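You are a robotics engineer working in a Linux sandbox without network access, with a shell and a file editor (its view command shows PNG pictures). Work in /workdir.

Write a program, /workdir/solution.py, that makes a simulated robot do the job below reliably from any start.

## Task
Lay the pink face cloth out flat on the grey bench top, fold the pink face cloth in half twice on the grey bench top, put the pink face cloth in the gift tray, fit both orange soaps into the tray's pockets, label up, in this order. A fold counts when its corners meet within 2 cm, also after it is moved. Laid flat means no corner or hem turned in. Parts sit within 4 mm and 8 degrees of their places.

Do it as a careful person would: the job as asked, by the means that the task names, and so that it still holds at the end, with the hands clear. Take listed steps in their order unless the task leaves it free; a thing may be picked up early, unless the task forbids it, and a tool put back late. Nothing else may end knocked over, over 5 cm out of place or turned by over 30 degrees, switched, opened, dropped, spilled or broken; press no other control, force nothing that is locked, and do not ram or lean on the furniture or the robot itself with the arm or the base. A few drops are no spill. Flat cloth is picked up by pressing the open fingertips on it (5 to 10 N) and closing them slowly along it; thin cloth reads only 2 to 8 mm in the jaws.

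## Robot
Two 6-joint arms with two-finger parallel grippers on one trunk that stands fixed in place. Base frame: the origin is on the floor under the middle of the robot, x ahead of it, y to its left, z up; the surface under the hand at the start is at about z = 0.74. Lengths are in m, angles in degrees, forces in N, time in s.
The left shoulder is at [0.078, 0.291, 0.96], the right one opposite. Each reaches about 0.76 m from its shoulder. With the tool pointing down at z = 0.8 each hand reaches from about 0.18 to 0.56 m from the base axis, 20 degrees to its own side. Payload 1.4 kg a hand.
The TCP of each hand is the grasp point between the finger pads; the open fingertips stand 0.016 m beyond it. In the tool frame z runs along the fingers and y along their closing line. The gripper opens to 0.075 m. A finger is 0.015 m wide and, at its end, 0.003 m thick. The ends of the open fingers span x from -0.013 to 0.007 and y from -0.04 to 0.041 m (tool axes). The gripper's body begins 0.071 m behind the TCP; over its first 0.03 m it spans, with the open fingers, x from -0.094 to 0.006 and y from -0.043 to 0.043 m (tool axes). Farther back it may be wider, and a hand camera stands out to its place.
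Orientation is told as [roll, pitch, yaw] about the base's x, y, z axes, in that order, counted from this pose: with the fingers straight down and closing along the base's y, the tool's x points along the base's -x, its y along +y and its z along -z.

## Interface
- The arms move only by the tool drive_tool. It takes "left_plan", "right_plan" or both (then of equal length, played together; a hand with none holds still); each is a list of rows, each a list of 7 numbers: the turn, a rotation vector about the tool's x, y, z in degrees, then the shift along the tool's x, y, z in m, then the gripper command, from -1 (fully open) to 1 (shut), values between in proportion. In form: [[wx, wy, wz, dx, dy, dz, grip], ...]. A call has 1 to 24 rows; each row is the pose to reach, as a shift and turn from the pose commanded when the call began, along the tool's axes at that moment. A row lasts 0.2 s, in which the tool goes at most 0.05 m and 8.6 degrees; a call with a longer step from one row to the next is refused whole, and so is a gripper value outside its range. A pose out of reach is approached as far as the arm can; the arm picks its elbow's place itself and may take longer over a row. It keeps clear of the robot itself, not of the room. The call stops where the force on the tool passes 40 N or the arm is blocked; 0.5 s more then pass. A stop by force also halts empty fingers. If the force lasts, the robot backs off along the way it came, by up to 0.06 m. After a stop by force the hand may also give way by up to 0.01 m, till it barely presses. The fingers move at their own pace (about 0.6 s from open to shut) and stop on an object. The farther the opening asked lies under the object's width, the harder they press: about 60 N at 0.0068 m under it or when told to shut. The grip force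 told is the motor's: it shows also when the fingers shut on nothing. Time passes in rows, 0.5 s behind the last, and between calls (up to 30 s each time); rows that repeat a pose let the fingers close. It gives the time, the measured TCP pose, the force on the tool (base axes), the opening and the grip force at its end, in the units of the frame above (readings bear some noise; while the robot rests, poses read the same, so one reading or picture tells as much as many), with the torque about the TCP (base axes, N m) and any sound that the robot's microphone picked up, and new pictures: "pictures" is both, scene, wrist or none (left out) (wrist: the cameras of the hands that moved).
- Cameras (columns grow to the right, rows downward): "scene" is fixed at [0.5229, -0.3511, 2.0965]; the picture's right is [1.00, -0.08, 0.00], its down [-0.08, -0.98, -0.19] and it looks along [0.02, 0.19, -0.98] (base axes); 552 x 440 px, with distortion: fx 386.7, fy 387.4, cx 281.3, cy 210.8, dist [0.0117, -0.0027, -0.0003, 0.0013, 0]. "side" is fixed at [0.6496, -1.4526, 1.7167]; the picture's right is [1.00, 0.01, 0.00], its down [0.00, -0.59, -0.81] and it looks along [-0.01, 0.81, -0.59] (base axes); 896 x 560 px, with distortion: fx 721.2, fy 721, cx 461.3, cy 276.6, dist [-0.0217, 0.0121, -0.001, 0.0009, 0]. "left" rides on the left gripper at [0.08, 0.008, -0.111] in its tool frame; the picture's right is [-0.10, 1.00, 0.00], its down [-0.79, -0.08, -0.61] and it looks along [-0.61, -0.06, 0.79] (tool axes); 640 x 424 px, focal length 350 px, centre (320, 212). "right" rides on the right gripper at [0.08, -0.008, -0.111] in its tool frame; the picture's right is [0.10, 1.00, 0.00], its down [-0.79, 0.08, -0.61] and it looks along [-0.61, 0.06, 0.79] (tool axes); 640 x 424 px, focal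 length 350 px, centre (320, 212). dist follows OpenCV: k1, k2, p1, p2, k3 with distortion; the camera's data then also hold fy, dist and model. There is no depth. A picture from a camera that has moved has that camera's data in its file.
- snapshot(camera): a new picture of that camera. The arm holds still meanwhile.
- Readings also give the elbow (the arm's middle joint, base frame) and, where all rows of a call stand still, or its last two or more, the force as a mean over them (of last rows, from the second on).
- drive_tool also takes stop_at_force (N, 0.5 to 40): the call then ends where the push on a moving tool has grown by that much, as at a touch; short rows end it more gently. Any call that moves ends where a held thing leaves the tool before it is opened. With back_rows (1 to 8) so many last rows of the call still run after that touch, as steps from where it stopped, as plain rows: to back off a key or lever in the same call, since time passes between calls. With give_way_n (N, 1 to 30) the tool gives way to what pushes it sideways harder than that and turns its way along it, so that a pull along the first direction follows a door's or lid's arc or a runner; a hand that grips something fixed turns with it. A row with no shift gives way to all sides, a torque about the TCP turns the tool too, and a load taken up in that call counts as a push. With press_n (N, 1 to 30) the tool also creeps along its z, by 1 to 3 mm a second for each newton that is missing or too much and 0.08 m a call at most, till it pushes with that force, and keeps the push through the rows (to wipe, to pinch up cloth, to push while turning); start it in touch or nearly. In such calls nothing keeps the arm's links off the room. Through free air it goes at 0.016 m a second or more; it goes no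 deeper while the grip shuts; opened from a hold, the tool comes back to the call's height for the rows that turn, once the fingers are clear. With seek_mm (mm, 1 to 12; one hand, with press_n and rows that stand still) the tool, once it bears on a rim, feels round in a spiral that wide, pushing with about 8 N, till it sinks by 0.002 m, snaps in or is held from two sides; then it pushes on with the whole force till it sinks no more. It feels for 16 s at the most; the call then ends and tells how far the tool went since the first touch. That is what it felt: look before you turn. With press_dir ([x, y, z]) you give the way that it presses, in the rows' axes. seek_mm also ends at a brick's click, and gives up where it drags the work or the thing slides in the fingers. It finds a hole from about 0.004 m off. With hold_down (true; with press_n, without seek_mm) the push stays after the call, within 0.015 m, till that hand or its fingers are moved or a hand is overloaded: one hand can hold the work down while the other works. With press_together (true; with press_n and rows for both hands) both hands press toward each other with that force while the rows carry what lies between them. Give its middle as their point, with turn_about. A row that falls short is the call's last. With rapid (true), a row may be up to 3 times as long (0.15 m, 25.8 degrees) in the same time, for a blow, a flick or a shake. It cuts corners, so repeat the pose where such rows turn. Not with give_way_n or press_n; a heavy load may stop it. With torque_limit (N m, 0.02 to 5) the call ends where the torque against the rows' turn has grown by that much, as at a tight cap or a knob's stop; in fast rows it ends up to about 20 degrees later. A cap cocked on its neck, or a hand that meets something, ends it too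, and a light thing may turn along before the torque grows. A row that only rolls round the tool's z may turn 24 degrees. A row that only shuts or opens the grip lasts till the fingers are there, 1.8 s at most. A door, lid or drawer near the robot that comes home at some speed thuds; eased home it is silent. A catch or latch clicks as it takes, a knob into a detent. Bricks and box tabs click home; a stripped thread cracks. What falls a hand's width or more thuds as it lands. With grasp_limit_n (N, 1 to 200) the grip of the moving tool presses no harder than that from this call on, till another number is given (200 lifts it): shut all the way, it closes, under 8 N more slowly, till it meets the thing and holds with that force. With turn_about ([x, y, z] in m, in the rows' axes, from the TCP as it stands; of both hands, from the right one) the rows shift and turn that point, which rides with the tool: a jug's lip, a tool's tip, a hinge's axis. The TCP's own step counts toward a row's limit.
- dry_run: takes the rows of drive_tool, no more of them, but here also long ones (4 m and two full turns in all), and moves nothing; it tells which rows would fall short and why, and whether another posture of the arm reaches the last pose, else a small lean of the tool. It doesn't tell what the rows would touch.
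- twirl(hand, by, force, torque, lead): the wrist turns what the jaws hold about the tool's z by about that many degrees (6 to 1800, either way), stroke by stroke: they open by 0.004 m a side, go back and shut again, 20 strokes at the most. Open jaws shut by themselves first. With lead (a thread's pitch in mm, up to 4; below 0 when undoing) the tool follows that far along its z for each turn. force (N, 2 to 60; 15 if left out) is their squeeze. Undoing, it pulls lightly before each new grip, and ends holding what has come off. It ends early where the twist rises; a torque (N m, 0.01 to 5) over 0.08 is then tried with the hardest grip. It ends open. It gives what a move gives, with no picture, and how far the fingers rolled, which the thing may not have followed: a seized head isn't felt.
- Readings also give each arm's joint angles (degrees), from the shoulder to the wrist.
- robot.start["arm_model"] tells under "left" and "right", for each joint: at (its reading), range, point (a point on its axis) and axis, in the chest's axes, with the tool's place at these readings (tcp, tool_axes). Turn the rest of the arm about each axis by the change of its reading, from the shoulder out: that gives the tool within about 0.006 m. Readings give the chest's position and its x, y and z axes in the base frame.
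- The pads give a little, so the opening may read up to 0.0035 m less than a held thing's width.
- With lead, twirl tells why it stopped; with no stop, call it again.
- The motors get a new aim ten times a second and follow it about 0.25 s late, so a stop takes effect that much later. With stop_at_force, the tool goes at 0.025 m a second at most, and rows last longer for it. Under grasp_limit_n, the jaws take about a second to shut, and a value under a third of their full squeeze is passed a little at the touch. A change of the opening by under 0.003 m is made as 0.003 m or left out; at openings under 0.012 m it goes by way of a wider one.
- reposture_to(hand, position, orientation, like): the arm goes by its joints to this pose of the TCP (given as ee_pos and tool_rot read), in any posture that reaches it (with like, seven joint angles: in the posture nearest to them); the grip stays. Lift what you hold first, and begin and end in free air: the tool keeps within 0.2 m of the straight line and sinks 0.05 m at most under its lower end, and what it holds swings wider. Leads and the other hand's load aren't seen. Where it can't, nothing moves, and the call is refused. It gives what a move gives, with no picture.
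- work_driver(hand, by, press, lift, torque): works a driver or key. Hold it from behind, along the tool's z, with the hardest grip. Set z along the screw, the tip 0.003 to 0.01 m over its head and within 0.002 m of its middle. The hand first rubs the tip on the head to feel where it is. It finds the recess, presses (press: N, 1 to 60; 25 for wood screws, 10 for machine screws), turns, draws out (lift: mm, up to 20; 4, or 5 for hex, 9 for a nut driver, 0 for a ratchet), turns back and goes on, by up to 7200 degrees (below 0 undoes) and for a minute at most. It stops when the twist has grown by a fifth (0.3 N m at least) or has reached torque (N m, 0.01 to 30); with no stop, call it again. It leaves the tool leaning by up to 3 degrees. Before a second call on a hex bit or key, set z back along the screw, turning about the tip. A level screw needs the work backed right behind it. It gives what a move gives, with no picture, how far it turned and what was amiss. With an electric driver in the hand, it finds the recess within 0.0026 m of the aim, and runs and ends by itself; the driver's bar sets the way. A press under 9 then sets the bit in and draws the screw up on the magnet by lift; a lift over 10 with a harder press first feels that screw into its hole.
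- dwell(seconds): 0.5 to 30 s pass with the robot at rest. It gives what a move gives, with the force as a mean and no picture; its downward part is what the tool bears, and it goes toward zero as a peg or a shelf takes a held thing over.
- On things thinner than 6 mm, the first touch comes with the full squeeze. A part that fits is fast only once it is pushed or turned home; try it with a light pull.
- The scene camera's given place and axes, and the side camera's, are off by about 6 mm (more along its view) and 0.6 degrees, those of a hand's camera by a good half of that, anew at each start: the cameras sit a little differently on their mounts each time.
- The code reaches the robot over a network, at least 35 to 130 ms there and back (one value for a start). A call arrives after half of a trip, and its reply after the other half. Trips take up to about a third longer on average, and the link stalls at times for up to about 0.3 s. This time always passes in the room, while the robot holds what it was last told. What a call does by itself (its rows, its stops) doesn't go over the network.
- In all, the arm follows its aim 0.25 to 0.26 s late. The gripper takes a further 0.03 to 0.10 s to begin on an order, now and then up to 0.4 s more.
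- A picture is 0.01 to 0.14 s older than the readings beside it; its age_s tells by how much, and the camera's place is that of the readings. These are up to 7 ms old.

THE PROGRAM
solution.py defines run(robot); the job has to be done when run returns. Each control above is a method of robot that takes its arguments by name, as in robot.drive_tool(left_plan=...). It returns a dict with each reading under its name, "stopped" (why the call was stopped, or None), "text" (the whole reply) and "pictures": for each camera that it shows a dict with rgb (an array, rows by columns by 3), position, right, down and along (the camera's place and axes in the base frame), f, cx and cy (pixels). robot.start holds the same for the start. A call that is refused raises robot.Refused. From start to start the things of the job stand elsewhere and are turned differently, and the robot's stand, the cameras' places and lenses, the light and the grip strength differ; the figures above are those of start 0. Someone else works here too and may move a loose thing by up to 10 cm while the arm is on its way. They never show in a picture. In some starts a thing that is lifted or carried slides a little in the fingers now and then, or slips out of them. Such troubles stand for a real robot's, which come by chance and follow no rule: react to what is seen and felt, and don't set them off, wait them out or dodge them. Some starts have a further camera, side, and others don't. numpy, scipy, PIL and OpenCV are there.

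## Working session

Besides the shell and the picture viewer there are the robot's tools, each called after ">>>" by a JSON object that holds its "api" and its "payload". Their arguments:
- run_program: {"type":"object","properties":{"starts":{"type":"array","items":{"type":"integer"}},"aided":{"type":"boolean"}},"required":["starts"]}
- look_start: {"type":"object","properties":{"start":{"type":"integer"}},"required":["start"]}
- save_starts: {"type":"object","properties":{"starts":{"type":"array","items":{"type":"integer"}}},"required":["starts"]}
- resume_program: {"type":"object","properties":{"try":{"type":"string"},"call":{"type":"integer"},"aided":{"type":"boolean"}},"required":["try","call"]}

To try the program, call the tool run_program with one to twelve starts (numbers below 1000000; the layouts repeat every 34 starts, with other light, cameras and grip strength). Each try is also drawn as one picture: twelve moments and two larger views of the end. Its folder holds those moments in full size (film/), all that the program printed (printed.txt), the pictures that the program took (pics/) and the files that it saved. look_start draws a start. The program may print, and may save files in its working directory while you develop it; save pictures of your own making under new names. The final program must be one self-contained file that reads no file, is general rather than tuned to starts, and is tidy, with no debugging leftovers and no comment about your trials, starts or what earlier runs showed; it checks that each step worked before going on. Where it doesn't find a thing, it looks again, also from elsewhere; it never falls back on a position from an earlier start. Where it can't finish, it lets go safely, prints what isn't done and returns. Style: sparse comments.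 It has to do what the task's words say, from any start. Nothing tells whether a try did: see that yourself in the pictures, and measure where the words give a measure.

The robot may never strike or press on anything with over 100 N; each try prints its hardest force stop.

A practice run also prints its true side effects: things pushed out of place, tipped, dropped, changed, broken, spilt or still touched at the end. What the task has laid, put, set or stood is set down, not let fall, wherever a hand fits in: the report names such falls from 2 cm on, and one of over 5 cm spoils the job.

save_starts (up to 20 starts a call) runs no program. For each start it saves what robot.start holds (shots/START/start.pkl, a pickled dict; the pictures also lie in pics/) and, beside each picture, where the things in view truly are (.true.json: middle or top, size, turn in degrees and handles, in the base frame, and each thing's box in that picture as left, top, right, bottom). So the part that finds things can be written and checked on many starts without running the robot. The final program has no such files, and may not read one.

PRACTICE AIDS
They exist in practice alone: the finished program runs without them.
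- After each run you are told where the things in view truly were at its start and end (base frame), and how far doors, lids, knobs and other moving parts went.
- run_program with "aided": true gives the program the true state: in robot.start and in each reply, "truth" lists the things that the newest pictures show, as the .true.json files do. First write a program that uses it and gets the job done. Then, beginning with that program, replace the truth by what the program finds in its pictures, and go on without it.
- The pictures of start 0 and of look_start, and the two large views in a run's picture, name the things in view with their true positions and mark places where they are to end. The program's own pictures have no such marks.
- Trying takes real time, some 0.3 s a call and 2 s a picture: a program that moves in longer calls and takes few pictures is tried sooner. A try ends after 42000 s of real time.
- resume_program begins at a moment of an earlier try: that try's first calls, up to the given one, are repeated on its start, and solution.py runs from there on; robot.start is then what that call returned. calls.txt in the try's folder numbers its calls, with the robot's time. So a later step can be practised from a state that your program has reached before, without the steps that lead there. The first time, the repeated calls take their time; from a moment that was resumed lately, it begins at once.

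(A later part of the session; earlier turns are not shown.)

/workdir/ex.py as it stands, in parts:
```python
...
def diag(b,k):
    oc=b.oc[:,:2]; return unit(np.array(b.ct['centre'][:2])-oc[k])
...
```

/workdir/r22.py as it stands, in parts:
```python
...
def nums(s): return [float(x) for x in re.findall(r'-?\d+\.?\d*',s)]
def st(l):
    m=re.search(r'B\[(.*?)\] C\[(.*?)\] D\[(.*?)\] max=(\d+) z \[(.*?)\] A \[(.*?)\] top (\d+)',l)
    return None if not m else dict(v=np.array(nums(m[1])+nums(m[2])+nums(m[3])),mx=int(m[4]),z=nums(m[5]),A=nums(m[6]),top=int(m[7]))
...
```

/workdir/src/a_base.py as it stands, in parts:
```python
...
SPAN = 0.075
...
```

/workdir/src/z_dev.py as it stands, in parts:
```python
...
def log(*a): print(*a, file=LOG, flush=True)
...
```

```bash
cd /workdir; cat > r23.py <<'E'
import re,glob,sys,numpy as np
from r22 import nums,st
np.set_printoptions(precision=1,suppress=True,linewidth=200)
R=[]
for r in sys.argv[1:]:
  for f in sorted(glob.glob(f'runs/{r}_start*/log.txt')):
    c={'name':f.split('/')[1].replace('_start','_')}; ph=None
    for l in open(f):
        l=l.rstrip()
        if l=='FOLD1': ph=1; c.update(bite=[],span=[],aside=[],lv=[],g=[])
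        if l=='FOLD2': ph=2; c.update(span2=[],aside2=[],g2=None)
        if l=='STOW': break
        if ph==1:
            if l.startswith('BITE'): c['bite'].append(nums(l))
            if l.startswith('  SPAN'): c['span'].append(eval(l[7:].rsplit(' ',1)[0].replace('np.float64','')))
            if l.startswith('  ASIDE'): c['aside'].append(nums(l))
        if ph==2:
            if l.startswith('  SPAN'): c['span2'].append(eval(l[7:].rsplit(' ',1)[0].replace('np.float64','')))
            if l.startswith('  gauge'): c['g2']=nums(l)
            if l.startswith('  pinch'): c['w2']=nums(l.split('w=')[1])[0]*1000
        if l.startswith('ST fold1') and 'B-A' in l: c['f1']=np.array(nums(l.split('B-A')[1].replace('C-D',''))[:4])
        if l.startswith('ST fold2') and st(l): c['f2']=st(l)['v']
    if 'f1' in c and 'f2' in c and abs(c['f2']).max()<45: R.append(c)
if __name__=='__main__':
  for c in R:
    B,C,D=c['f2'].reshape(3,2)
    print(f"{c['name']:8s} f1 BA {c['f1'][:2]} CD {c['f1'][2:]} | f2 BA {B} CD {C-D} DA {D} CB {C-B} w2 {c['w2']:.1f} bite",[b[:2] for b in c['bite']],[round(1000*b[2],1) for b in c['bite']],'span',c['span'][-2:])
  a=np.array([np.r_[c['f1'],c['f2'][:2],c['f2'][2:4]-c['f2'][4:],c['f2'][4:],c['f2'][2:4]-c['f2'][:2]] for c in R]); print(a.mean(0),a.std(0)); np.set_printoptions(precision=2); print(np.corrcoef(a.T)[:4])
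E
python3 r23.py 050 051
```

```text
050_125  f1 BA [-3. -5.] CD [-22.  -9.] | f2 BA [-3.  2.] CD [-14.  18.] DA [13. -9.] CB [2. 7.] w2 8.0 bite [[34.0, -21.0], [37.0, 28.0]] [4.0, 8.4] span [[135.6, 137.6], [136.2, 128.5]]
050_128  f1 BA [-9. -8.] CD [ -3. -10.] | f2 BA [-8.  6.] CD [-13.   3.] DA [5. 6.] CB [0. 3.] w2 8.0 bite [[32.0, -25.0], [37.0, 31.0]] [5.3, 5.5] span [[132.6, 133.9], [130.1, 124.7]]
050_131  f1 BA [-13. -10.] CD [ -5. -16.] | f2 BA [-12.  13.] CD [-2. -1.] DA [-5. 21.] CB [5. 7.] w2 8.3 bite [[34.0, -20.0], [39.0, 26.0]] [4.2, 3.9] span [[127.1, 145.3], [126.1, 131.1]]
050_137  f1 BA [  0. -10.] CD [  4. -14.] | f2 BA [-10.   0.] CD [-13.   2.] DA [2. 2.] CB [-1.  4.] w2 6.9 bite [[35.0, -23.0], [36.0, 19.0]] [3.9, 3.9] span [[144.2, 139.5], [134.6, 131.7]]
050_138  f1 BA [ -9. -12.] CD [-13.  -7.] | f2 BA [-11.   6.] CD [-10.   8.] DA [ 0. -4.] CB [ 1. -2.] w2 7.4 bite [[37.0, -23.0], [40.0, 20.0]] [4.1, 4.3] span [[134.8, 140.1], [128.8, 129.6]]
050_139  f1 BA [-8. -9.] CD [  6. -12.] | f2 BA [-9.  4.] CD [-10.  -6.] DA [-2. -2.] CB [ -3. -12.] w2 8.0 bite [[38.0, -30.0], [37.0, 18.0]] [4.0, 4.0] span [[138.1, 134.5], [124.0, 132.9]]
050_140  f1 BA [ -8. -14.] CD [  1. -12.] | f2 BA [-13.   9.] CD [-9.  0.] DA [-4.  8.] CB [ 0. -1.] w2 7.0 bite [[31.0, -22.0], [35.0, 19.0]] [3.6, 3.4] span [[132.7, 144.1], [128.4, 137.2]]
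050_205  f1 BA [ -2. -11.] CD [  5. -14.] | f2 BA [-10.   2.] CD [-14.  -2.] DA [3. 4.] CB [-1.  0.] w2 6.7 bite [[38.0, -20.0], [36.0, 17.0]] [4.3, 3.7] span [[137.6, 142.5], [128.1, 133.8]]
050_206  f1 BA [ -8. -14.] CD [  7. -18.] | f2 BA [-14.   4.] CD [-7. -1.] DA [-2.  7.] CB [5. 2.] w2 7.6 bite [[37.0, -27.0], [41.0, 21.0]] [4.0, 4.2] span [[135.2, 140.0], [125.6, 128.8]]
050_207  f1 BA [-6. -7.] CD [  1. -10.] | f2 BA [-8.  5.] CD [-14.  -3.] DA [ 6. 12.] CB [0. 4.] w2 8.7 bite [[35.0, -24.0], [35.0, 29.0]] [3.8, 3.8] span [[138.7, 132.9], [128.3, 132.1]]
050_213  f1 BA [-13. -17.] CD [ -3. -18.] | f2 BA [-17.  12.] CD [ -3. -14.] DA [-5.  9.] CB [  9. -17.] w2 8.0 bite [[35.0, -24.0], [41.0, 14.0]] [6.8, 3.8] span [[121.4, 149.3], [118.7, 149.6]]
050_214  f1 BA [ -7. -13.] CD [  1. -10.] | f2 BA [-10.   7.] CD [-11.   4.] DA [ 4. -1.] CB [ 3. -4.] w2 7.9 bite [[36.0, -23.0], [37.0, 23.0]] [6.0, 6.3] span [[135.1, 143.7], [128.9, 133.3]]
051_108  f1 BA [-1. -3.] CD [-4. -8.] | f2 BA [-4.  0.] CD [-14.   5.] DA [10.  3.] CB [0. 8.] w2 7.9 bite [[32.0, -18.0], [38.0, 28.0]] [4.0, 4.3] span [[135.7, 141.3], [131.5, 130.1]]
051_110  f1 BA [ 3. -4.] CD [-17.  -4.] | f2 BA [-4. -3.] CD [-16.  11.] DA [12. -6.] CB [0. 8.] w2 7.5 bite [[38.0, -17.0], [39.0, 27.0]] [4.0, 4.0] span [[136.6, 137.7], [134.2, 127.7]]
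051_113  f1 BA [-5. -9.] CD [-9. -9.] | f2 BA [-8.  5.] CD [-17.  14.] DA [11. -6.] CB [2. 3.] w2 8.6 bite [[37.0, -24.0], [38.0, 20.0]] [4.4, 3.9] span [[136.0, 137.7], [129.7, 130.5]]
051_122  f1 BA [-6. -8.] CD [-13.  -7.] | f2 BA [-7.  4.] CD [-14.  13.] DA [8. 0.] CB [1. 9.] w2 6.8 bite [[34.0, -22.0], [36.0, 21.0]] [3.9, 4.2] span [[135.2, 137.5], [132.8, 127.9]]
051_129  f1 BA [ 2. -6.] CD [-6. -8.] | f2 BA [-5. -1.] CD [-14.   8.] DA [8. 2.] CB [-1. 11.] w2 8.3 bite [[38.0, -21.0], [35.0, 22.0]] [4.8, 3.8] span [[137.5, 138.3], [131.1, 127.0]]
051_131  f1 BA [-10.  -9.] CD [-14.  -8.] | f2 BA [-7. 10.] CD [-12.  16.] DA [4. 5.] CB [-1. 11.] w2 7.8 bite [[32.0, -17.0], [40.0, 24.0]] [4.4, 5.2] span [[136.0, 142.6], [134.2, 128.2]]
051_137  f1 BA [ 3. -6.] CD [  1. -10.] | f2 BA [-7. -3.] CD [-13.   0.] DA [8. 1.] CB [2. 4.] w2 6.9 bite [[35.0, -19.0], [37.0, 26.0]] [3.9, 3.9] span [[141.3, 142.4], [130.0, 132.6]]
051_138  f1 BA [ -6. -14.] CD [  5. -15.] | f2 BA [-13.   3.] CD [-7. -5.] DA [-5. 10.] CB [1. 2.] w2 7.5 bite [[32.0, -21.0], [41.0, 20.0]] [3.9, 6.0] span [[133.6, 141.6], [126.3, 131.2]]
051_140  f1 BA [-4. -9.] CD [-14.  -8.] | f2 BA [-6.  2.] CD [-23.  12.] DA [9. 7.] CB [-8. 17.] w2 8.6 bite [[37.0, -24.0], [35.0, 14.0]] [3.8, 4.0] span [[134.7, 145.0], [126.3, 135.4]]
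051_205  f1 BA [-3. -6.] CD [ -1. -10.] | f2 BA [-7.  1.] CD [-16.   5.] DA [ 7. -1.] CB [-2.  3.] w2 6.7 bite [[35.0, -21.0], [36.0, 19.0]] [4.2, 3.9] span [[137.5, 142.4], [131.2, 135.3]]
051_206  f1 BA [ -5. -13.] CD [  2. -20.] | f2 BA [-12.   4.] CD [-11.  -8.] DA [-3. 12.] CB [-2.  0.] w2 7.3 bite [[35.0, -24.0], [32.0, 22.0]] [4.2, 4.4] span [[133.5, 141.9], [126.1, 132.4]]
051_214  f1 BA [ -6. -14.] CD [  4. -11.] | f2 BA [-11.   5.] CD [-12.   1.] DA [2. 6.] CB [1. 2.] w2 7.4 bite [[36.0, -23.0], [35.0, 19.0]] [4.2, 4.0] span [[136.5, 145.6], [128.0, 132.5]]
[ -5.2  -9.6  -3.6 -11.2  -9.    4.  -12.    3.3   3.6   3.6   0.5   2.9] [4.4 3.6 8.  3.9 3.4 4.1 4.4 7.9 5.6 6.7 3.1 7. ]
[[ 1.    0.62 -0.08  0.41  0.64 -0.95 -0.63  0.29  0.65 -0.47 -0.4   0.43]
 [ 0.62  1.   -0.47  0.68  0.93 -0.61 -0.6   0.57  0.81 -0.43 -0.38  0.59]
 [-0.08 -0.47  1.   -0.65 -0.59  0.03  0.38 -0.79 -0.59  0.44  0.1  -0.49]
 [ 0.41  0.68 -0.65  1.    0.79 -0.38 -0.65  0.78  0.78 -0.63 -0.37  0.5 ]]
```

```bash
cd /workdir; awk '/^FOLD1/{c++} c==1' runs/051_start110/log.txt | sed -n '1,75p' | cut -c1-230
```

```text
FOLD1
  sight left [ 2. -4.] [31.  2.] 0.96
  sight right [6. 0.] [24. 17.] 0.99
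  sight left [-5.  1.] [33. -2.] 0.95
  sight right [-2. -3.] [30. 17.] 0.99
  touch   t=81 l p=[0.346 0.26  0.759] e=[-3.4  0.7  1.2] rot=[ 12. -14. -93.] F=[-1.  1. 11.] w=0.0476 ff=0.1
  touch   t=81 r p=[0.34  0.035 0.765] e=[-7.4 -4.7  1.6] rot=[-10. -19.  93.] F=[-0. -2.  9.] w=0.048 ff=0.0
  level left -0.1 -3.5
  level right 0.7 3.8
  touch   t=84 l p=[0.352 0.262 0.758] e=[-1.   2.3  3.7] rot=[ -2. -14. -90.] F=[-0. -1. 10.] w=0.0475 ff=0.1
  touch   t=84 r p=[0.352 0.04  0.764] e=[1.4 0.2 3.4] rot=[  2. -20.  89.] F=[ 0.  2. 10.] w=0.0478 ff=0.1
  sight left [-3. -3.] [28. -1.] 0.95
  gauge l in=1.7 side=5.3 level=3.2
  sight right [-2. -5.] [28. 14.] 0.99
  gauge r in=3.2 side=5.3 level=2.0
  LEVEL l layers=1 bench=-1.0 step=2.3 trim=-2.0
  LEVEL r layers=1 bench=6.3 step=1.9 trim=-2.5
  pinch   t=88 l p=[0.373 0.262 0.757] e=[ 1.5 -0.1  4.4] rot=[ 10. -14. -93.] F=[-5. -0. 12.] w=0.004 ff=56.6
  pinch   t=88 r p=[0.365 0.041 0.763] e=[-7.5  1.7  3.6] rot=[ -7. -20.  92.] F=[-7. -5. 12.] w=0.004 ff=56.7
BITE left 38 -17 0.004
BITE right 39 27 0.004
  carry   t=90 l p=[0.342 0.262 0.899] e=[ 7.5 -0.7  2.1] rot=[  2. -14. -91.] F=[-0.  1. -3.] w=0.0038 ff=57.1
  carry   t=90 r p=[0.338 0.045 0.903] e=[ 3.   4.6 -1.1] rot=[ -1. -21.  90.] F=[-1. -0. -4.] w=0.0038 ff=56.7
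  carry   t=93 l p=[0.344 0.247 0.814] e=[ 2.2 -0.3  0.4] rot=[  1. -14. -91.] F=[-0. -0.  3.] w=0.0038 ff=56.8
  carry   t=93 r p=[0.354 0.024 0.816] e=[ 0.  -1.5 -3. ] rot=[ -0. -20.  90.] F=[-1.  1.  2.] w=0.0038 ff=57.4
  sight left [-19.  10.] [25. -4.] 0.96
  sight right [18.  9.] [26.  9.] 0.92
  ASIDE -16 [10.  9.] 3
TR lay L tip [341, 247, 59] C [340, 262, 64] D [471, 286, 4] sh [6, 0] | R tip [354, 34, 61] B [347, 1, 57] A [495, 18, 3] sh [43, 13] top 75
  carry   t=96 l p=[0.375 0.25  0.822] e=[ 1.3 -0.5  0.7] rot=[  0. -14. -91.] F=[-7. -1.  0.] w=0.0038 ff=56.6
  carry   t=96 r p=[0.424 0.03  0.825] e=[ 0.7  2.1 -1.9] rot=[ -1. -20.  90.] F=[-10.  -5.  -1.] w=0.0038 ff=57.1
  sight left [2. 8.] [ 6. -1.] 0.92
  sight right [-4.  1.] [44. 12.] 0.95
  ASIDE -10 [11.  4.] 6
  SPAN [np.float64(135.9), np.float64(137.4)] 0.1375
TR lay L tip [371, 250, 67] C [370, 265, 72] D [471, 286, 4] sh [8, 2] | R tip [423, 40, 71] B [417, 8, 67] A [495, 18, 3] sh [39, 16] top 84
  carry   t=98 l p=[0.381 0.252 0.825] e=[ 4.9 -0.8  2.8] rot=[  1. -14. -91.] F=[-6. -1.  0.] w=0.0038 ff=56.7
  carry   t=98 r p=[0.421 0.032 0.826] e=[ 2.5  1.5 -0.9] rot=[ -1. -20.  90.] F=[3. 1. 1.] w=0.0038 ff=57.7
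  sight left [-1.  7.] [8. 2.] 0.9
  sight right [-2.  1.] [40. 15.] 0.94
  ASIDE -9 [13.  7.] 9
  SPAN [np.float64(136.6), np.float64(137.7)] 0.1364
TR lay L tip [377, 252, 69] C [376, 267, 75] D [471, 286, 4] sh [7, 5] | R tip [421, 42, 71] B [416, 8, 67] A [495, 18, 3] sh [37, 18] top 86
  carry   t=101 l p=[0.41  0.254 0.796] e=[ 4.4 -1.2  2.4] rot=[  1. -14. -91.] F=[-7. -0.  2.] w=0.0038 ff=57.5
  carry   t=101 r p=[0.449 0.034 0.797] e=[ 1.3  1.1 -1.8] rot=[ -1. -20.  90.] F=[-9. -6.  1.] w=0.0038 ff=57.0
  sight left [0. 3.] [7. 5.] 0.93
  sight right [ 0. -6.] [38. 18.] 0.95
  ASIDE -9 [12.  3.] 6
  SPAN [np.float64(134.2), np.float64(127.7)] 0.129
TR lay L tip [400, 255, 37] C [401, 271, 43] D [471, 286, 4] sh [7, 2] | R tip [449, 45, 48] B [443, 12, 43] A [495, 18, 3] sh [37, 15] top 56
  carry   t=105 l p=[0.419 0.253 0.767] e=[1.  0.4 0.9] rot=[  0. -14. -91.] F=[-6.  0.  4.] w=0.0038 ff=57.0
  carry   t=105 r p=[0.463 0.035 0.776] e=[2.7 5.  4.8] rot=[ -1. -21.  90.] F=[-10.  -6.   3.] w=0.0038 ff=56.5
  carry   t=106 l p=[0.419 0.252 0.765] e=[1.1 0.3 3.3] rot=[  0. -14. -91.] F=[-7.  1.  6.] w=0.0038 ff=56.9
  carry   t=106 r p=[0.464 0.035 0.774] e=[3.9 5.3 7. ] rot=[ -1. -21.  90.] F=[-8. -4.  3.] w=0.0038 ff=56.7
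  carry   t=109 l p=[0.43  0.252 0.769] e=[-2.2 -0.   0.7] rot=[ 18. -14. -95.] F=[-6.  0.  5.] w=0.0455 ff=0.0
  carry   t=109 r p=[0.472 0.033 0.776] e=[-2.5  3.6  2.1] rot=[-18. -20.  96.] F=[-9. -6.  2.] w=0.0464 ff=0.7
  carry   t=111 l p=[0.463 0.254 0.815] e=[0.7 2.7 0.1] rot=[ 18. -13. -95.] F=[-0. -1. -4.] w=0.0455 ff=0.0
  carry   t=111 r p=[0.507 0.034 0.825] e=[2.9 4.4 4.8] rot=[-19. -19.  96.] F=[-3. -2. -3.] w=0.0464 ff=0.1
LOOK t=117/318 area=0.52 angles=[98, 100, 81, 108] open=0.51 top=0.762 oc=[[0.471, 0.277, 0.745], [0.454, 0.273, 0.754], [0.496, 0.017, 0.756], [0.493, 0.021, 0.743]]
ST fold1 B-A[3, -4] C-D[-17, -4] z [3, 16, 14, 5] A [493, 26] D [466, 282] top 22 t=117
FOLD2
  sight left [-1.  5.] [25. -4.] 0.97
  sight left [-2.  1.] [24.  1.] 0.97
  touch   t=126 l p=[0.411 0.268 0.761] e=[-3.3  1.8  1.5] rot=[-14.   0.   6.] F=[-1. -1.  8.] w=0.0529 ff=0.0
  level left 0.2 -3.4
  touch   t=129 l p=[0.409 0.261 0.759] e=[-5.4 -2.4  5. ] rot=[-1.  1.  6.] F=[-0.  1.  9.] w=0.0529 ff=0.0
  sight left [-7. -2.] [22.  2.] 0.97
  gauge l in=0.5 side=-5.9 level=6.8
  LEVEL l layers=2 bench=-0.9 step=4.4 trim=-2.8
  pinch   t=132 l p=[0.409 0.249 0.756] e=[-2.1  8.9  3.6] rot=[-18.  -0.   6.] F=[-1.  4. 14.] w=0.0075 ff=54.5
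  carry   t=134 l p=[0.409 0.237 0.773] e=[-2.4  1.7 -3.8] rot=[-19.   0.   6.] F=[-0. -0. -3.] w=0.0064 ff=47.4
  carry   t=136 l p=[0.422 0.149 0.849] e=[-0.8 -3.4  1.2] rot=[-1.  0.  5.] F=[-8.  4. -1.] w=0.0062 ff=47.1
  carry   t=137 l p=[0.425 0.111 0.853] e=[-3.3 -2.   0.6] rot=[-0.  1.  6.] F=[-10.   6.  -2.] w=0.0062 ff=47.6
  sight left [0. 5.] [22.  1.] 0.97
  ASIDE 0 [1.] 0
```

```bash
cd /workdir; cat > r24.py <<'E'
import re,glob,sys,numpy as np
from r22 import nums,st
np.set_printoptions(precision=1,suppress=True,linewidth=220)
R=[]
for r in sys.argv[1:]:
  for f in sorted(glob.glob(f'runs/{r}_start*/log.txt')):
    c=None
    for l in open(f):
        l=l.rstrip().replace('np.float64','')
        if l=='FOLD1': c=dict(name=f.split('/')[1].replace('_start','_'),bite=[],span=[],aside=[],tr=[],car=[],ntr=[])
        if c is None: continue
        if l.startswith('BITE'): c['bite'].append(nums(l))
        if l.startswith('  SPAN'): c['span'].append(eval(l[7:].rsplit(' ',1)[0]))
        if l.startswith('  ASIDE'): c['aside'].append(nums(l))
        if l.startswith('TR lay'): c['tr'].append(np.array(nums(l))); c['ntr'].append(len(c['car']))
        if l.startswith('  carry'): c['car'].append(np.array(nums(l.split('p=')[1])[:3])*1000)
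        if l.startswith('ST fold1'):
            if 'B-A' in l and len(c['tr'])==4 and len(c['car'])>=c['ntr'][-1]+8 and all(None not in s for s in c['span']):
                n=nums(l.split('B-A')[1].replace('C-D','')); c['f1']=np.array(n[:4]); c['A']=np.array(n[8:10]); c['D']=np.array(n[10:12])
                if abs(c['f1']).max()<35: R.append(c)
            c=None
for c in R:
    t=c['tr'][-1]; k=c['ntr'][-1]; car=c['car']
    Lt,C,D,Rt,B,A=t[0:3],t[3:6],t[6:9],t[11:14],t[14:17],t[17:20]
    mL,mR=car[k+2]-car[k-2],car[k+3]-car[k-1]
    c['pin']=np.r_[B[:2]+mR[:2]-A[:2],C[:2]+mL[:2]-D[:2]]
    c['un']=c['f1']-c['pin']; c['swing']=D[0]-A[0]; c['mv']=np.r_[c['A']-A[:2],c['D']-D[:2]]; c['held']=np.r_[B-Rt,C-Lt]
    c['wid']=C[1]-B[1]
if __name__=='__main__':
  for c in sorted(R,key=lambda c:c['f1'][2]-c['f1'][0]):
    f=lambda v:' '.join(f'{int(round(x)):3d}' for x in v)
    print(c['name'].ljust(8),'f1',f(c['f1']),'| pin',f(c['pin']),'| un',f(c['un']),'| swing',f([c['swing'],c['aside'][-1][0]]),'mv',f(c['mv']),'bite',f([c['bite'][1][0],c['bite'][0][0]]),'w',f([c['bite'][1][2]*1e4,c['bite'][0][2]*1e4]),'dspan',f([s[0]-s[1] for s in c['span']]),'wid',f([c['wid']]))
  for k in('f1','pin','un'): a=np.array([c[k] for c in R]); print(k,a.mean(0),a.std(0))
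E
python3 r24.py 050 051 047 046
```

```text
051_110  f1   3  -4 -17  -4 | pin -37  -5 -61 -17 | un  40   1  44  13 | swing -24  -9 mv  -2   8  -5  -4 bite  39  38 w  40  40 dspan  -2  -1   6 wid 259
050_125  f1  -3  -5 -22  -9 | pin -41  -6 -63 -15 | un  38   1  41   6 | swing  -7  -4 mv   2  11 -10  -2 bite  37  34 w  84  40 dspan   0  -2   8 wid 261Traceback (most recent call last):
  File "/workdir/r24.py", line 32, in <module>
    print(c['name'].ljust(8),'f1',f(c['f1']),'| pin',f(c['pin']),'| un',f(c['un']),'| swing',f([c['swing'],c['aside'][-1][0]]),'mv',f(c['mv']),'bite',f([c['bite'][1][0],c['bite'][0][0]]),'w',f([c['bite'][1][2]*1e4,c['bite'][0][2]*1e4]),'dspan',f([s[0]-s[1] for s in c['span']]),'wid',f([c['wid']]))
                                                                                                           ~~~~~~~~~~^^^^
IndexError: list index out of range
```

```bash
cd /workdir; sed -i "s/f(\[c\['swing'\],c\['aside'\]\[-1\]\[0\]\])/f([c['swing'],(c['aside'] or [[99]])[-1][0]])/" r24.py; python3 r24.py 050 051 047 046
```

```text
051_110  f1   3  -4 -17  -4 | pin -37  -5 -61 -17 | un  40   1  44  13 | swing -24  -9 mv  -2   8  -5  -4 bite  39  38 w  40  40 dspan  -2  -1   6 wid 259
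050_125  f1  -3  -5 -22  -9 | pin -41  -6 -63 -15 | un  38   1  41   6 | swing  -7  -4 mv   2  11 -10  -2 bite  37  34 w  84  40 dspan   0  -2   8 wid 261
046_107  f1   5  -2 -11  -5 | pin -36  -4 -56 -12 | un  41   2  45   7 | swing -25  99 mv  -5  15 -20   9 bite  40  40 w  46  42 dspan  -4   4   3 wid 256
051_140  f1  -4  -9 -14  -8 | pin -29 -10 -58 -17 | un  25   1  44   9 | swing -17   0 mv  -1   3   0  -3 bite  35  37 w  40  38 dspan -10 -10  -9 wid 262
046_119  f1  -3 -11 -12  -6 | pin -39  -2 -52 -20 | un  36  -9  40  14 | swing -27  99 mv   1   8   1  -2 bite  35  37 w  40  43 dspan -15  -9  -3 wid 253
051_129  f1   2  -6  -6  -8 | pin -36   2 -59 -16 | un  38  -8  53   8 | swing -16   4 mv  -6   4   7  -3 bite  35  38 w  38  48 dspan  -8  -1   4 wid 249
051_122  f1  -6  -8 -13  -7 | pin -45 -10 -56 -17 | un  39   2  43  10 | swing -13   4 mv  -2   4  18  -5 bite  36  34 w  42  39 dspan  -5  -2   5 wid 258
046_108  f1   0  -7  -6  -9 | pin -38 -14 -39 -16 | un  38   7  33   7 | swing -36  99 mv   4  -5  -8 -13 bite  38  39 w  47  50 dspan  -6   7   9 wid 256
050_138  f1  -9 -12 -13  -7 | pin -44 -14 -56 -19 | un  35   2  43  12 | swing -14  10 mv  -4   2   5  -5 bite  40  37 w  43  41 dspan  -7  -5  -1 wid 261
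051_113  f1  -5  -9  -9  -9 | pin -46 -14 -71 -26 | un  41   5  62  17 | swing -27 -13 mv   4   9   4  -2 bite  38  37 w  39  44 dspan  -7  -2  -1 wid 252
051_131  f1 -10  -9 -14  -8 | pin -49  -8 -58 -25 | un  39  -1  44  17 | swing -13   1 mv  -2   3   9  -9 bite  40  32 w  52  44 dspan  -4  -7   6 wid 249
051_108  f1  -1  -3  -4  -8 | pin -37  12 -53 -12 | un  36 -15  49   4 | swing  -5   2 mv   2   2   7  -8 bite  38  32 w  43  40 dspan  -4  -6   1 wid 241
047_124  f1  -3  -8  -6  -7 | pin -39  -5 -53 -14 | un  36  -3  47   7 | swing -19   7 mv  -6   4   6  -2 bite  37  40 w  40  47 dspan  -8   0  -4 wid 255
047_127  f1   2  -6  -1  -9 | pin -38  -4 -48 -15 | un  40  -2  47   6 | swing  -7  11 mv  -2   5  -4  -3 bite  40  38 w  40  40 dspan  -1   1  -4 wid 257
046_122  f1  -3 -10  -6 -22 | pin -41  -9 -50 -12 | un  38  -1  44 -10 | swing -19  99 mv   3   4   0   0 bite  41  34 w  52  39 dspan  -4  -7   3 wid 261
051_137  f1   3  -6   1 -10 | pin -24   5 -41 -21 | un  27 -11  42  11 | swing -16  -4 mv  -1  -1   1  -5 bite  37  35 w  39  39 dspan  -3  -1  -3 wid 244
046_110  f1   1  -7  -1  -9 | pin -36 -11 -52 -16 | un  37   4  51   7 | swing -22  99 mv   1  -3   8  -6 bite  43  43 w  49  46 dspan   1   1   4 wid 262
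047_132  f1   4  -2   3  -9 | pin -25   3 -55 -19 | un  29  -5  58  10 | swing  -7   3 mv   1   1  -4  -3 bite  36  37 w  64  36 dspan  -5   0  -1 wid 245
047_129  f1  -2  -6  -1  -9 | pin -42   1 -59 -17 | un  40  -7  58   8 | swing  -8   8 mv   0   2   0  -8 bite  41  38 w  48  48 dspan  -7  -5  -1 wid 253
047_134  f1  -9 -11  -8  -9 | pin -40  -7 -56 -17 | un  31  -4  48   8 | swing -19   3 mv  -5   1   7 -11 bite  37  35 w  40  38 dspan  -8  -5   0 wid 258
051_205  f1  -3  -6  -1 -10 | pin -33  -7 -40 -45 | un  30   1  39  35 | swing -13   0 mv  -3   0   7  -5 bite  36  35 w  39  42 dspan  -3  -5  -4 wid 230
050_137  f1   0 -10   4 -14 | pin -26  -7 -44 -19 | un  26  -3  48   5 | swing -23  -2 mv  -2   2 -10  -2 bite  36  35 w  39  39 dspan  -3   5   3 wid 256
047_126  f1  -5  -2  -1  -5 | pin -60 -18 -59 -19 | un  55  16  58  14 | swing -21  -5 mv   5  -2  17  -3 bite  41  35 w  48  39 dspan  -3  -2   0 wid 262
047_125  f1  -6 -12  -1 -19 | pin -36  -5 -49 -33 | un  30  -7  48  14 | swing -36 -15 mv  12   8  13  -4 bite  33  32 w  36  40 dspan  -7  -5   4 wid 243
046_112  f1 -10 -11  -5 -12 | pin -40  -6 -55 -19 | un  30  -5  50   7 | swing -17  99 mv  -5   0  16 -10 bite  35  33 w  42  37 dspan -13 -11  -3 wid 253
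050_128  f1  -9  -8  -3 -10 | pin -47  -6 -63 -20 | un  38  -2  60  10 | swing  -5   1 mv  11   6  12  -2 bite  37  32 w  55  53 dspan   3  -1   5 wid 255
050_205  f1  -2 -11   5 -14 | pin -27  -7 -42 -48 | un  25  -4  47  34 | swing -25  -9 mv  -1   3   2  -3 bite  36  38 w  37  43 dspan  -4  -5  -6 wid 228
050_207  f1  -6  -7   1 -10 | pin -42   5 -63 -23 | un  36 -12  64  13 | swing -16  -2 mv   2   6 -10  -1 bite  35  35 w  38  38 dspan  -6   6  -4 wid 245
051_206  f1  -5 -13   2 -20 | pin -21  -5 -52 -21 | un  16  -8  54   1 | swing  -3  21 mv   2  11 -12   8 bite  32  35 w  44  42 dspan  -8  -8  -6 wid 252
046_113  f1  -9 -12  -2 -11 | pin -45 -11 -59 -12 | un  36  -1  57   1 | swing -24  99 mv  -3   2   4  -6 bite  39  34 w  55  36 dspan -10 -10   0 wid 256
046_121  f1  -7 -12   0 -16 | pin -33  -8 -41 -19 | un  26  -4  41   3 | swing -21  99 mv  -1  -4  17  -7 bite  34  34 w  42  40 dspan -13 -13  -1 wid 253
050_131  f1 -13 -10  -5 -16 | pin -55  -1 -62 -20 | un  42  -9  57   4 | swing -10   1 mv  -4  -2  14 -15 bite  39  34 w  39  42 dspan -10 -18  -5 wid 252
050_214  f1  -7 -13   1 -10 | pin -35  -8 -55 -19 | un  28  -5  56   9 | swing -14   3 mv   0   5  -3  -2 bite  37  36 w  63  60 dspan -12  -9  -4 wid 258
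046_115  f1 -10 -18  -2 -17 | pin -33 -14 -54 -16 | un  23  -4  52  -1 | swing -16  99 mv  -3  -3   6  -7 bite  36  35 w  39  60 dspan -12 -12  -8 wid 263
050_140  f1  -8 -14   1 -12 | pin -33  -6 -51 -15 | un  25  -8  52   3 | swing -12   5 mv  -1   4  10  -5 bite  35  31 w  34  36 dspan -11 -11  -9 wid 257
046_104  f1  -2 -14   7 -17 | pin -39  -8 -59 -14 | un  37  -6  66  -3 | swing -15  99 mv  -8  -5  19 -15 bite  39  37 w  60  40 dspan -13  -9  -6 wid 262
050_213  f1 -13 -17  -3 -18 | pin -38 -10 -48 -19 | un  25  -7  45   1 | swing  -6  28 mv   5   4   2  -1 bite  41  35 w  38  68 dspan -16 -28 -31 wid 263
051_214  f1  -6 -14   4 -11 | pin -31 -12 -50 -19 | un  25  -2  54   8 | swing -24  -6 mv  -1   1   5  -3 bite  35  36 w  40  42 dspan -13  -9  -4 wid 259
047_135  f1 -10 -17   0 -16 | pin -42 -12 -61 -20 | un  32  -5  61   4 | swing -23  -3 mv  -7  -1   1  -9 bite  39  39 w  66  62 dspan -12 -10  -6 wid 260
051_138  f1  -6 -14   5 -15 | pin -39 -13 -52 -18 | un  33  -1  57   3 | swing -11   9 mv   3   4  12  -3 bite  41  32 w  60  39 dspan -10  -8  -5 wid 263
047_130  f1 -11 -14   2 -17 | pin -48  -9 -64 -20 | un  37  -5  66   3 | swing -22 -14 mv   2   3   5  -9 bite  41  40 w  52  46 dspan  -8 -14  -6 wid 255
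046_123  f1  -8 -18   5 -20 | pin -33 -13 -51 -17 | un  25  -5  56  -3 | swing   0  99 mv  -2   3   2  -4 bite  37  34 w  39  37 dspan  -5 -11 -10 wid 265
050_139  f1  -8  -9   6 -12 | pin -33  -6 -53 -26 | un  25  -3  59  14 | swing  -4  12 mv  -2   3   9  -4 bite  37  38 w  40  40 dspan  -5   4  -9 wid 251
050_206  f1  -8 -14   7 -18 | pin -37 -13 -70 -31 | un  29  -1  77  13 | swing -15   7 mv   4   3  32  -4 bite  41  37 w  42  40 dspan  -8  -5  -3 wid 252
046_106  f1 -11 -14   6 -18 | pin -54 -10 -68 -21 | un  43  -4  74   3 | swing   4  99 mv  -5  -4  19 -10 bite  40  32 w  47  36 dspan -14 -14 -12 wid 257
047_131  f1 -13 -18  12 -20 | pin -51 -13 -72 -33 | un  38  -5  84  13 | swing -41 -32 mv  -3  -2  15  -7 bite  43  44 w  42  65 dspan -10 -11 -13 wid 244
f1 [ -5.1 -10.1  -2.5 -12. ] [4.7 4.3 7.1 4.7]
pin [-38.5  -7.  -55.1 -20.2] [8.1 5.9 7.9 7.4]
un [33.5 -3.  52.6  8.2] [ 7.1  5.2 10.3  7.9]
```

```bash
cd /workdir; cat > r25.py <<'E'
import sys,numpy as np
from r24 import R
np.set_printoptions(precision=2,suppress=True,linewidth=220)
R=[c for c in R if c['name']!='050_213']
f=np.array([c['f1'] for c in R]); Y={'gdiff':f[:,2]-f[:,0],'o':(f[:,1]+f[:,3])/2,'gmean':(f[:,0]+f[:,2])/2,'gL':f[:,2],'gR':f[:,0]}
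X={}
for i in range(3):
    X[f'ds{i+2}']=[c['span'][i][0]-c['span'][i][1] for c in R]; X[f'ms{i+2}']=[np.mean(c['span'][i]) for c in R]
    X[f'sL{i+2}']=[c['span'][i][0] for c in R]; X[f'sR{i+2}']=[c['span'][i][1] for c in R]
X['pin_y']=[(c['pin'][1]+c['pin'][3])/2 for c in R]; X['pin_d']=[c['pin'][2]-c['pin'][0] for c in R]; X['pin_m']=[(c['pin'][2]+c['pin'][0])/2 for c in R]
X['swing']=[c['swing'] for c in R]; X['biteL']=[c['bite'][0][0] for c in R]; X['biteR']=[c['bite'][1][0] for c in R]; X['gy']=[c['bite'][1][1]+c['bite'][0][1] for c in R]
X['wid']=[c['wid'] for c in R]
X={k:np.array(v,float) for k,v in X.items()}
def fit(y,keys):
    A=np.c_[np.ones(len(y)),np.array([X[k]-X[k].mean() for k in keys]).T]; b=np.linalg.lstsq(A,y,rcond=None)[0]
    H=A@np.linalg.pinv(A); return b,((y-A@b)/(1-np.diag(H))).std()
print(len(R),{k:(round(v.mean(),1),round(v.std(),1)) for k,v in X.items()})
for n,y in Y.items():
    print(n,y.mean().round(1),y.std().round(1),' '.join(f'{k}:{np.corrcoef(x,y)[0,1]:.2f}' for k,x in X.items()))
    for keys in (['ds2'],['ds3'],['ds4'],['ds2','ds3'],['ds2','ds3','ds4'],['ds2','ds3','pin_y','pin_d'],['ds4','pin_y','pin_d'],['ms3','ms4','pin_m','ds4']):
        print('   ',keys,*fit(y,keys))
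E
python3 r25.py 050 051 047 046 | sed 's/np.float64//g'
```

```text
45 {'ds2': ((-7.0), (4.2)), 'ms2': ((139.0), (4.3)), 'sL2': ((135.5), (5.0)), 'sR2': ((142.5), (4.6)), 'ds3': ((-5.3), (5.8)), 'ms3': ((138.2), (2.2)), 'sL3': ((135.6), (4.0)), 'sR3': ((140.9), (3.2)), 'ds4': ((-2.0), (5.3)), 'ms4': ((129.9), (1.9)), 'sL4': ((128.9), (3.5)), 'sR4': ((130.8), (3.1)), 'pin_y': ((-13.6), (5.0)), 'pin_d': ((-16.7), (7.0)), 'pin_m': ((-46.9), (7.2)), 'swing': ((-16.6), (9.3)), 'biteL': ((36.0), (2.9)), 'biteR': ((37.7), (2.6)), 'gy': ((1.8), (6.0)), 'wid': ((253.8), (8.0))}
gdiff 2.4 9.3 ds2:-0.44 ms2:0.02 sL2:-0.16 sR2:0.22 ds3:-0.46 ms3:-0.24 sL3:-0.47 sR3:0.25 ds4:-0.70 ms4:-0.28 sL4:-0.69 sR4:0.43 pin_y:-0.41 pin_d:-0.02 pin_m:-0.16 swing:0.08 biteL:-0.06 biteR:0.10 gy:-0.25 wid:-0.10
    ['ds2'] [ 2.42 -0.97] 8.838917047910511
    ['ds3'] [ 2.42 -0.75] 8.6610129048355
    ['ds4'] [ 2.42 -1.22] 7.049672129634964
    ['ds2', 'ds3'] [ 2.42 -0.52 -0.49] 8.772864893012525
    ['ds2', 'ds3', 'ds4'] [ 2.42 -0.01 -0.19 -1.11] 7.340232450847817
    ['ds2', 'ds3', 'pin_y', 'pin_d'] [ 2.42 -0.56 -0.39 -0.69 -0.07] 8.350451455053639
    ['ds4', 'pin_y', 'pin_d'] [ 2.42 -1.17 -0.43  0.16] 6.938992058419748
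    ['ms3', 'ms4', 'pin_m', 'ds4'] [ 2.42 -0.7  -0.77  0.07 -1.16] 7.0733645761572985
o -10.9 4.2 ds2:0.52 ms2:0.04 sL2:0.25 sR2:-0.20 ds3:0.63 ms3:0.09 sL3:0.51 sR3:-0.50 ds4:0.59 ms4:0.16 sL4:0.54 sR4:-0.41 pin_y:0.39 pin_d:0.14 pin_m:0.04 swing:0.02 biteL:0.10 biteR:0.01 gy:0.23 wid:-0.12
    ['ds2'] [-10.87   0.51] 3.6971403664976283
    ['ds3'] [-10.87   0.46] 3.3690612052500457
    ['ds4'] [-10.87   0.46] 3.505216443030527
    ['ds2', 'ds3'] [-10.87   0.18   0.37] 3.38710835403619
    ['ds2', 'ds3', 'ds4'] [-10.87   0.06   0.3    0.26] 3.2517529968148273
    ['ds2', 'ds3', 'pin_y', 'pin_d'] [-10.87   0.17   0.34   0.27   0.1 ] 3.203525779598428
    ['ds4', 'pin_y', 'pin_d'] [-10.87   0.4    0.21   0.02] 3.5842978215826253
    ['ms3', 'ms4', 'pin_m', 'ds4'] [-10.87   0.09   0.19  -0.03   0.45] 3.7948532180878667
gmean -3.7 3.8 ds2:0.06 ms2:0.52 sL2:0.48 sR2:0.46 ds3:0.24 ms3:0.28 sL3:0.33 sR3:-0.02 ds4:-0.30 ms4:-0.19 sL4:-0.33 sR4:0.14 pin_y:-0.04 pin_d:-0.17 pin_m:0.43 swing:0.01 biteL:0.26 biteR:0.05 gy:-0.09 wid:-0.28
    ['ds2'] [-3.7   0.05] 4.035055784549383
    ['ds3'] [-3.7   0.16] 3.870762812386009
    ['ds4'] [-3.7  -0.21] 3.847500475557681
    ['ds2', 'ds3'] [-3.7  -0.17  0.24] 3.9355937209717347
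    ['ds2', 'ds3', 'ds4'] [-3.7   0.04  0.37 -0.45] 3.464889880233805
    ['ds2', 'ds3', 'pin_y', 'pin_d'] [-3.7  -0.15  0.24 -0.07 -0.09] 4.044389468852559
    ['ds4', 'pin_y', 'pin_d'] [-3.7  -0.2   0.02 -0.06] 4.030498278077007
    ['ms3', 'ms4', 'pin_m', 'ds4'] [-3.7   0.07 -0.83  0.31 -0.19] 3.310982748777306
gL -2.5 7.2 ds2:-0.25 ms2:0.30 sL2:0.15 sR2:0.39 ds3:-0.17 ms3:-0.01 sL3:-0.13 sR3:0.15 ds4:-0.61 ms4:-0.29 sL4:-0.62 sR4:0.35 pin_y:-0.29 pin_d:-0.11 pin_m:0.12 swing:0.05 biteL:0.10 biteR:0.09 gy:-0.21 wid:-0.22
    ['ds2'] [-2.49 -0.43] 7.2950985257453
    ['ds3'] [-2.49 -0.21] 7.357035856881305
    ['ds4'] [-2.49 -0.82] 5.98284947107707
    ['ds2', 'ds3'] [-2.49 -0.43 -0.  ] 7.435129313397095
    ['ds2', 'ds3', 'ds4'] [-2.49  0.04  0.28 -1.  ] 6.001198830857579
    ['ds2', 'ds3', 'pin_y', 'pin_d'] [-2.49 -0.43  0.05 -0.42 -0.12] 7.366255553409111
    ['ds4', 'pin_y', 'pin_d'] [-2.49 -0.78 -0.19  0.02] 6.1946935264178595
    ['ms3', 'ms4', 'pin_m', 'ds4'] [-2.49 -0.28 -1.22  0.35 -0.77] 5.741191463542679
gR -4.9 4.6 ds2:0.49 ms2:0.41 sL2:0.56 sR2:0.16 ds3:0.66 ms3:0.48 sL3:0.74 sR3:-0.27 ds4:0.45 ms4:0.12 sL4:0.41 sR4:-0.31 pin_y:0.39 pin_d:-0.12 pin_m:0.51 swing:-0.07 biteL:0.27 biteR:-0.06 gy:0.18 wid:-0.14
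    ['ds2'] [-4.91  0.54] 4.290467941663375
    ['ds3'] [-4.91  0.53] 3.6532458401984353
    ['ds4'] [-4.91  0.4 ] 4.319834556200268
    ['ds2', 'ds3'] [-4.91  0.09  0.49] 3.7653986750002115
    ['ds2', 'ds3', 'ds4'] [-4.91  0.04  0.46  0.1 ] 3.864717657610525
    ['ds2', 'ds3', 'pin_y', 'pin_d'] [-4.91  0.13  0.43  0.27 -0.05] 3.6493110616942634
    ['ds4', 'pin_y', 'pin_d'] [-4.91  0.38  0.23 -0.13] 4.265021716981789
    ['ms3', 'ms4', 'pin_m', 'ds4'] [-4.91  0.42 -0.45  0.28  0.39] 3.7390075311457975
```

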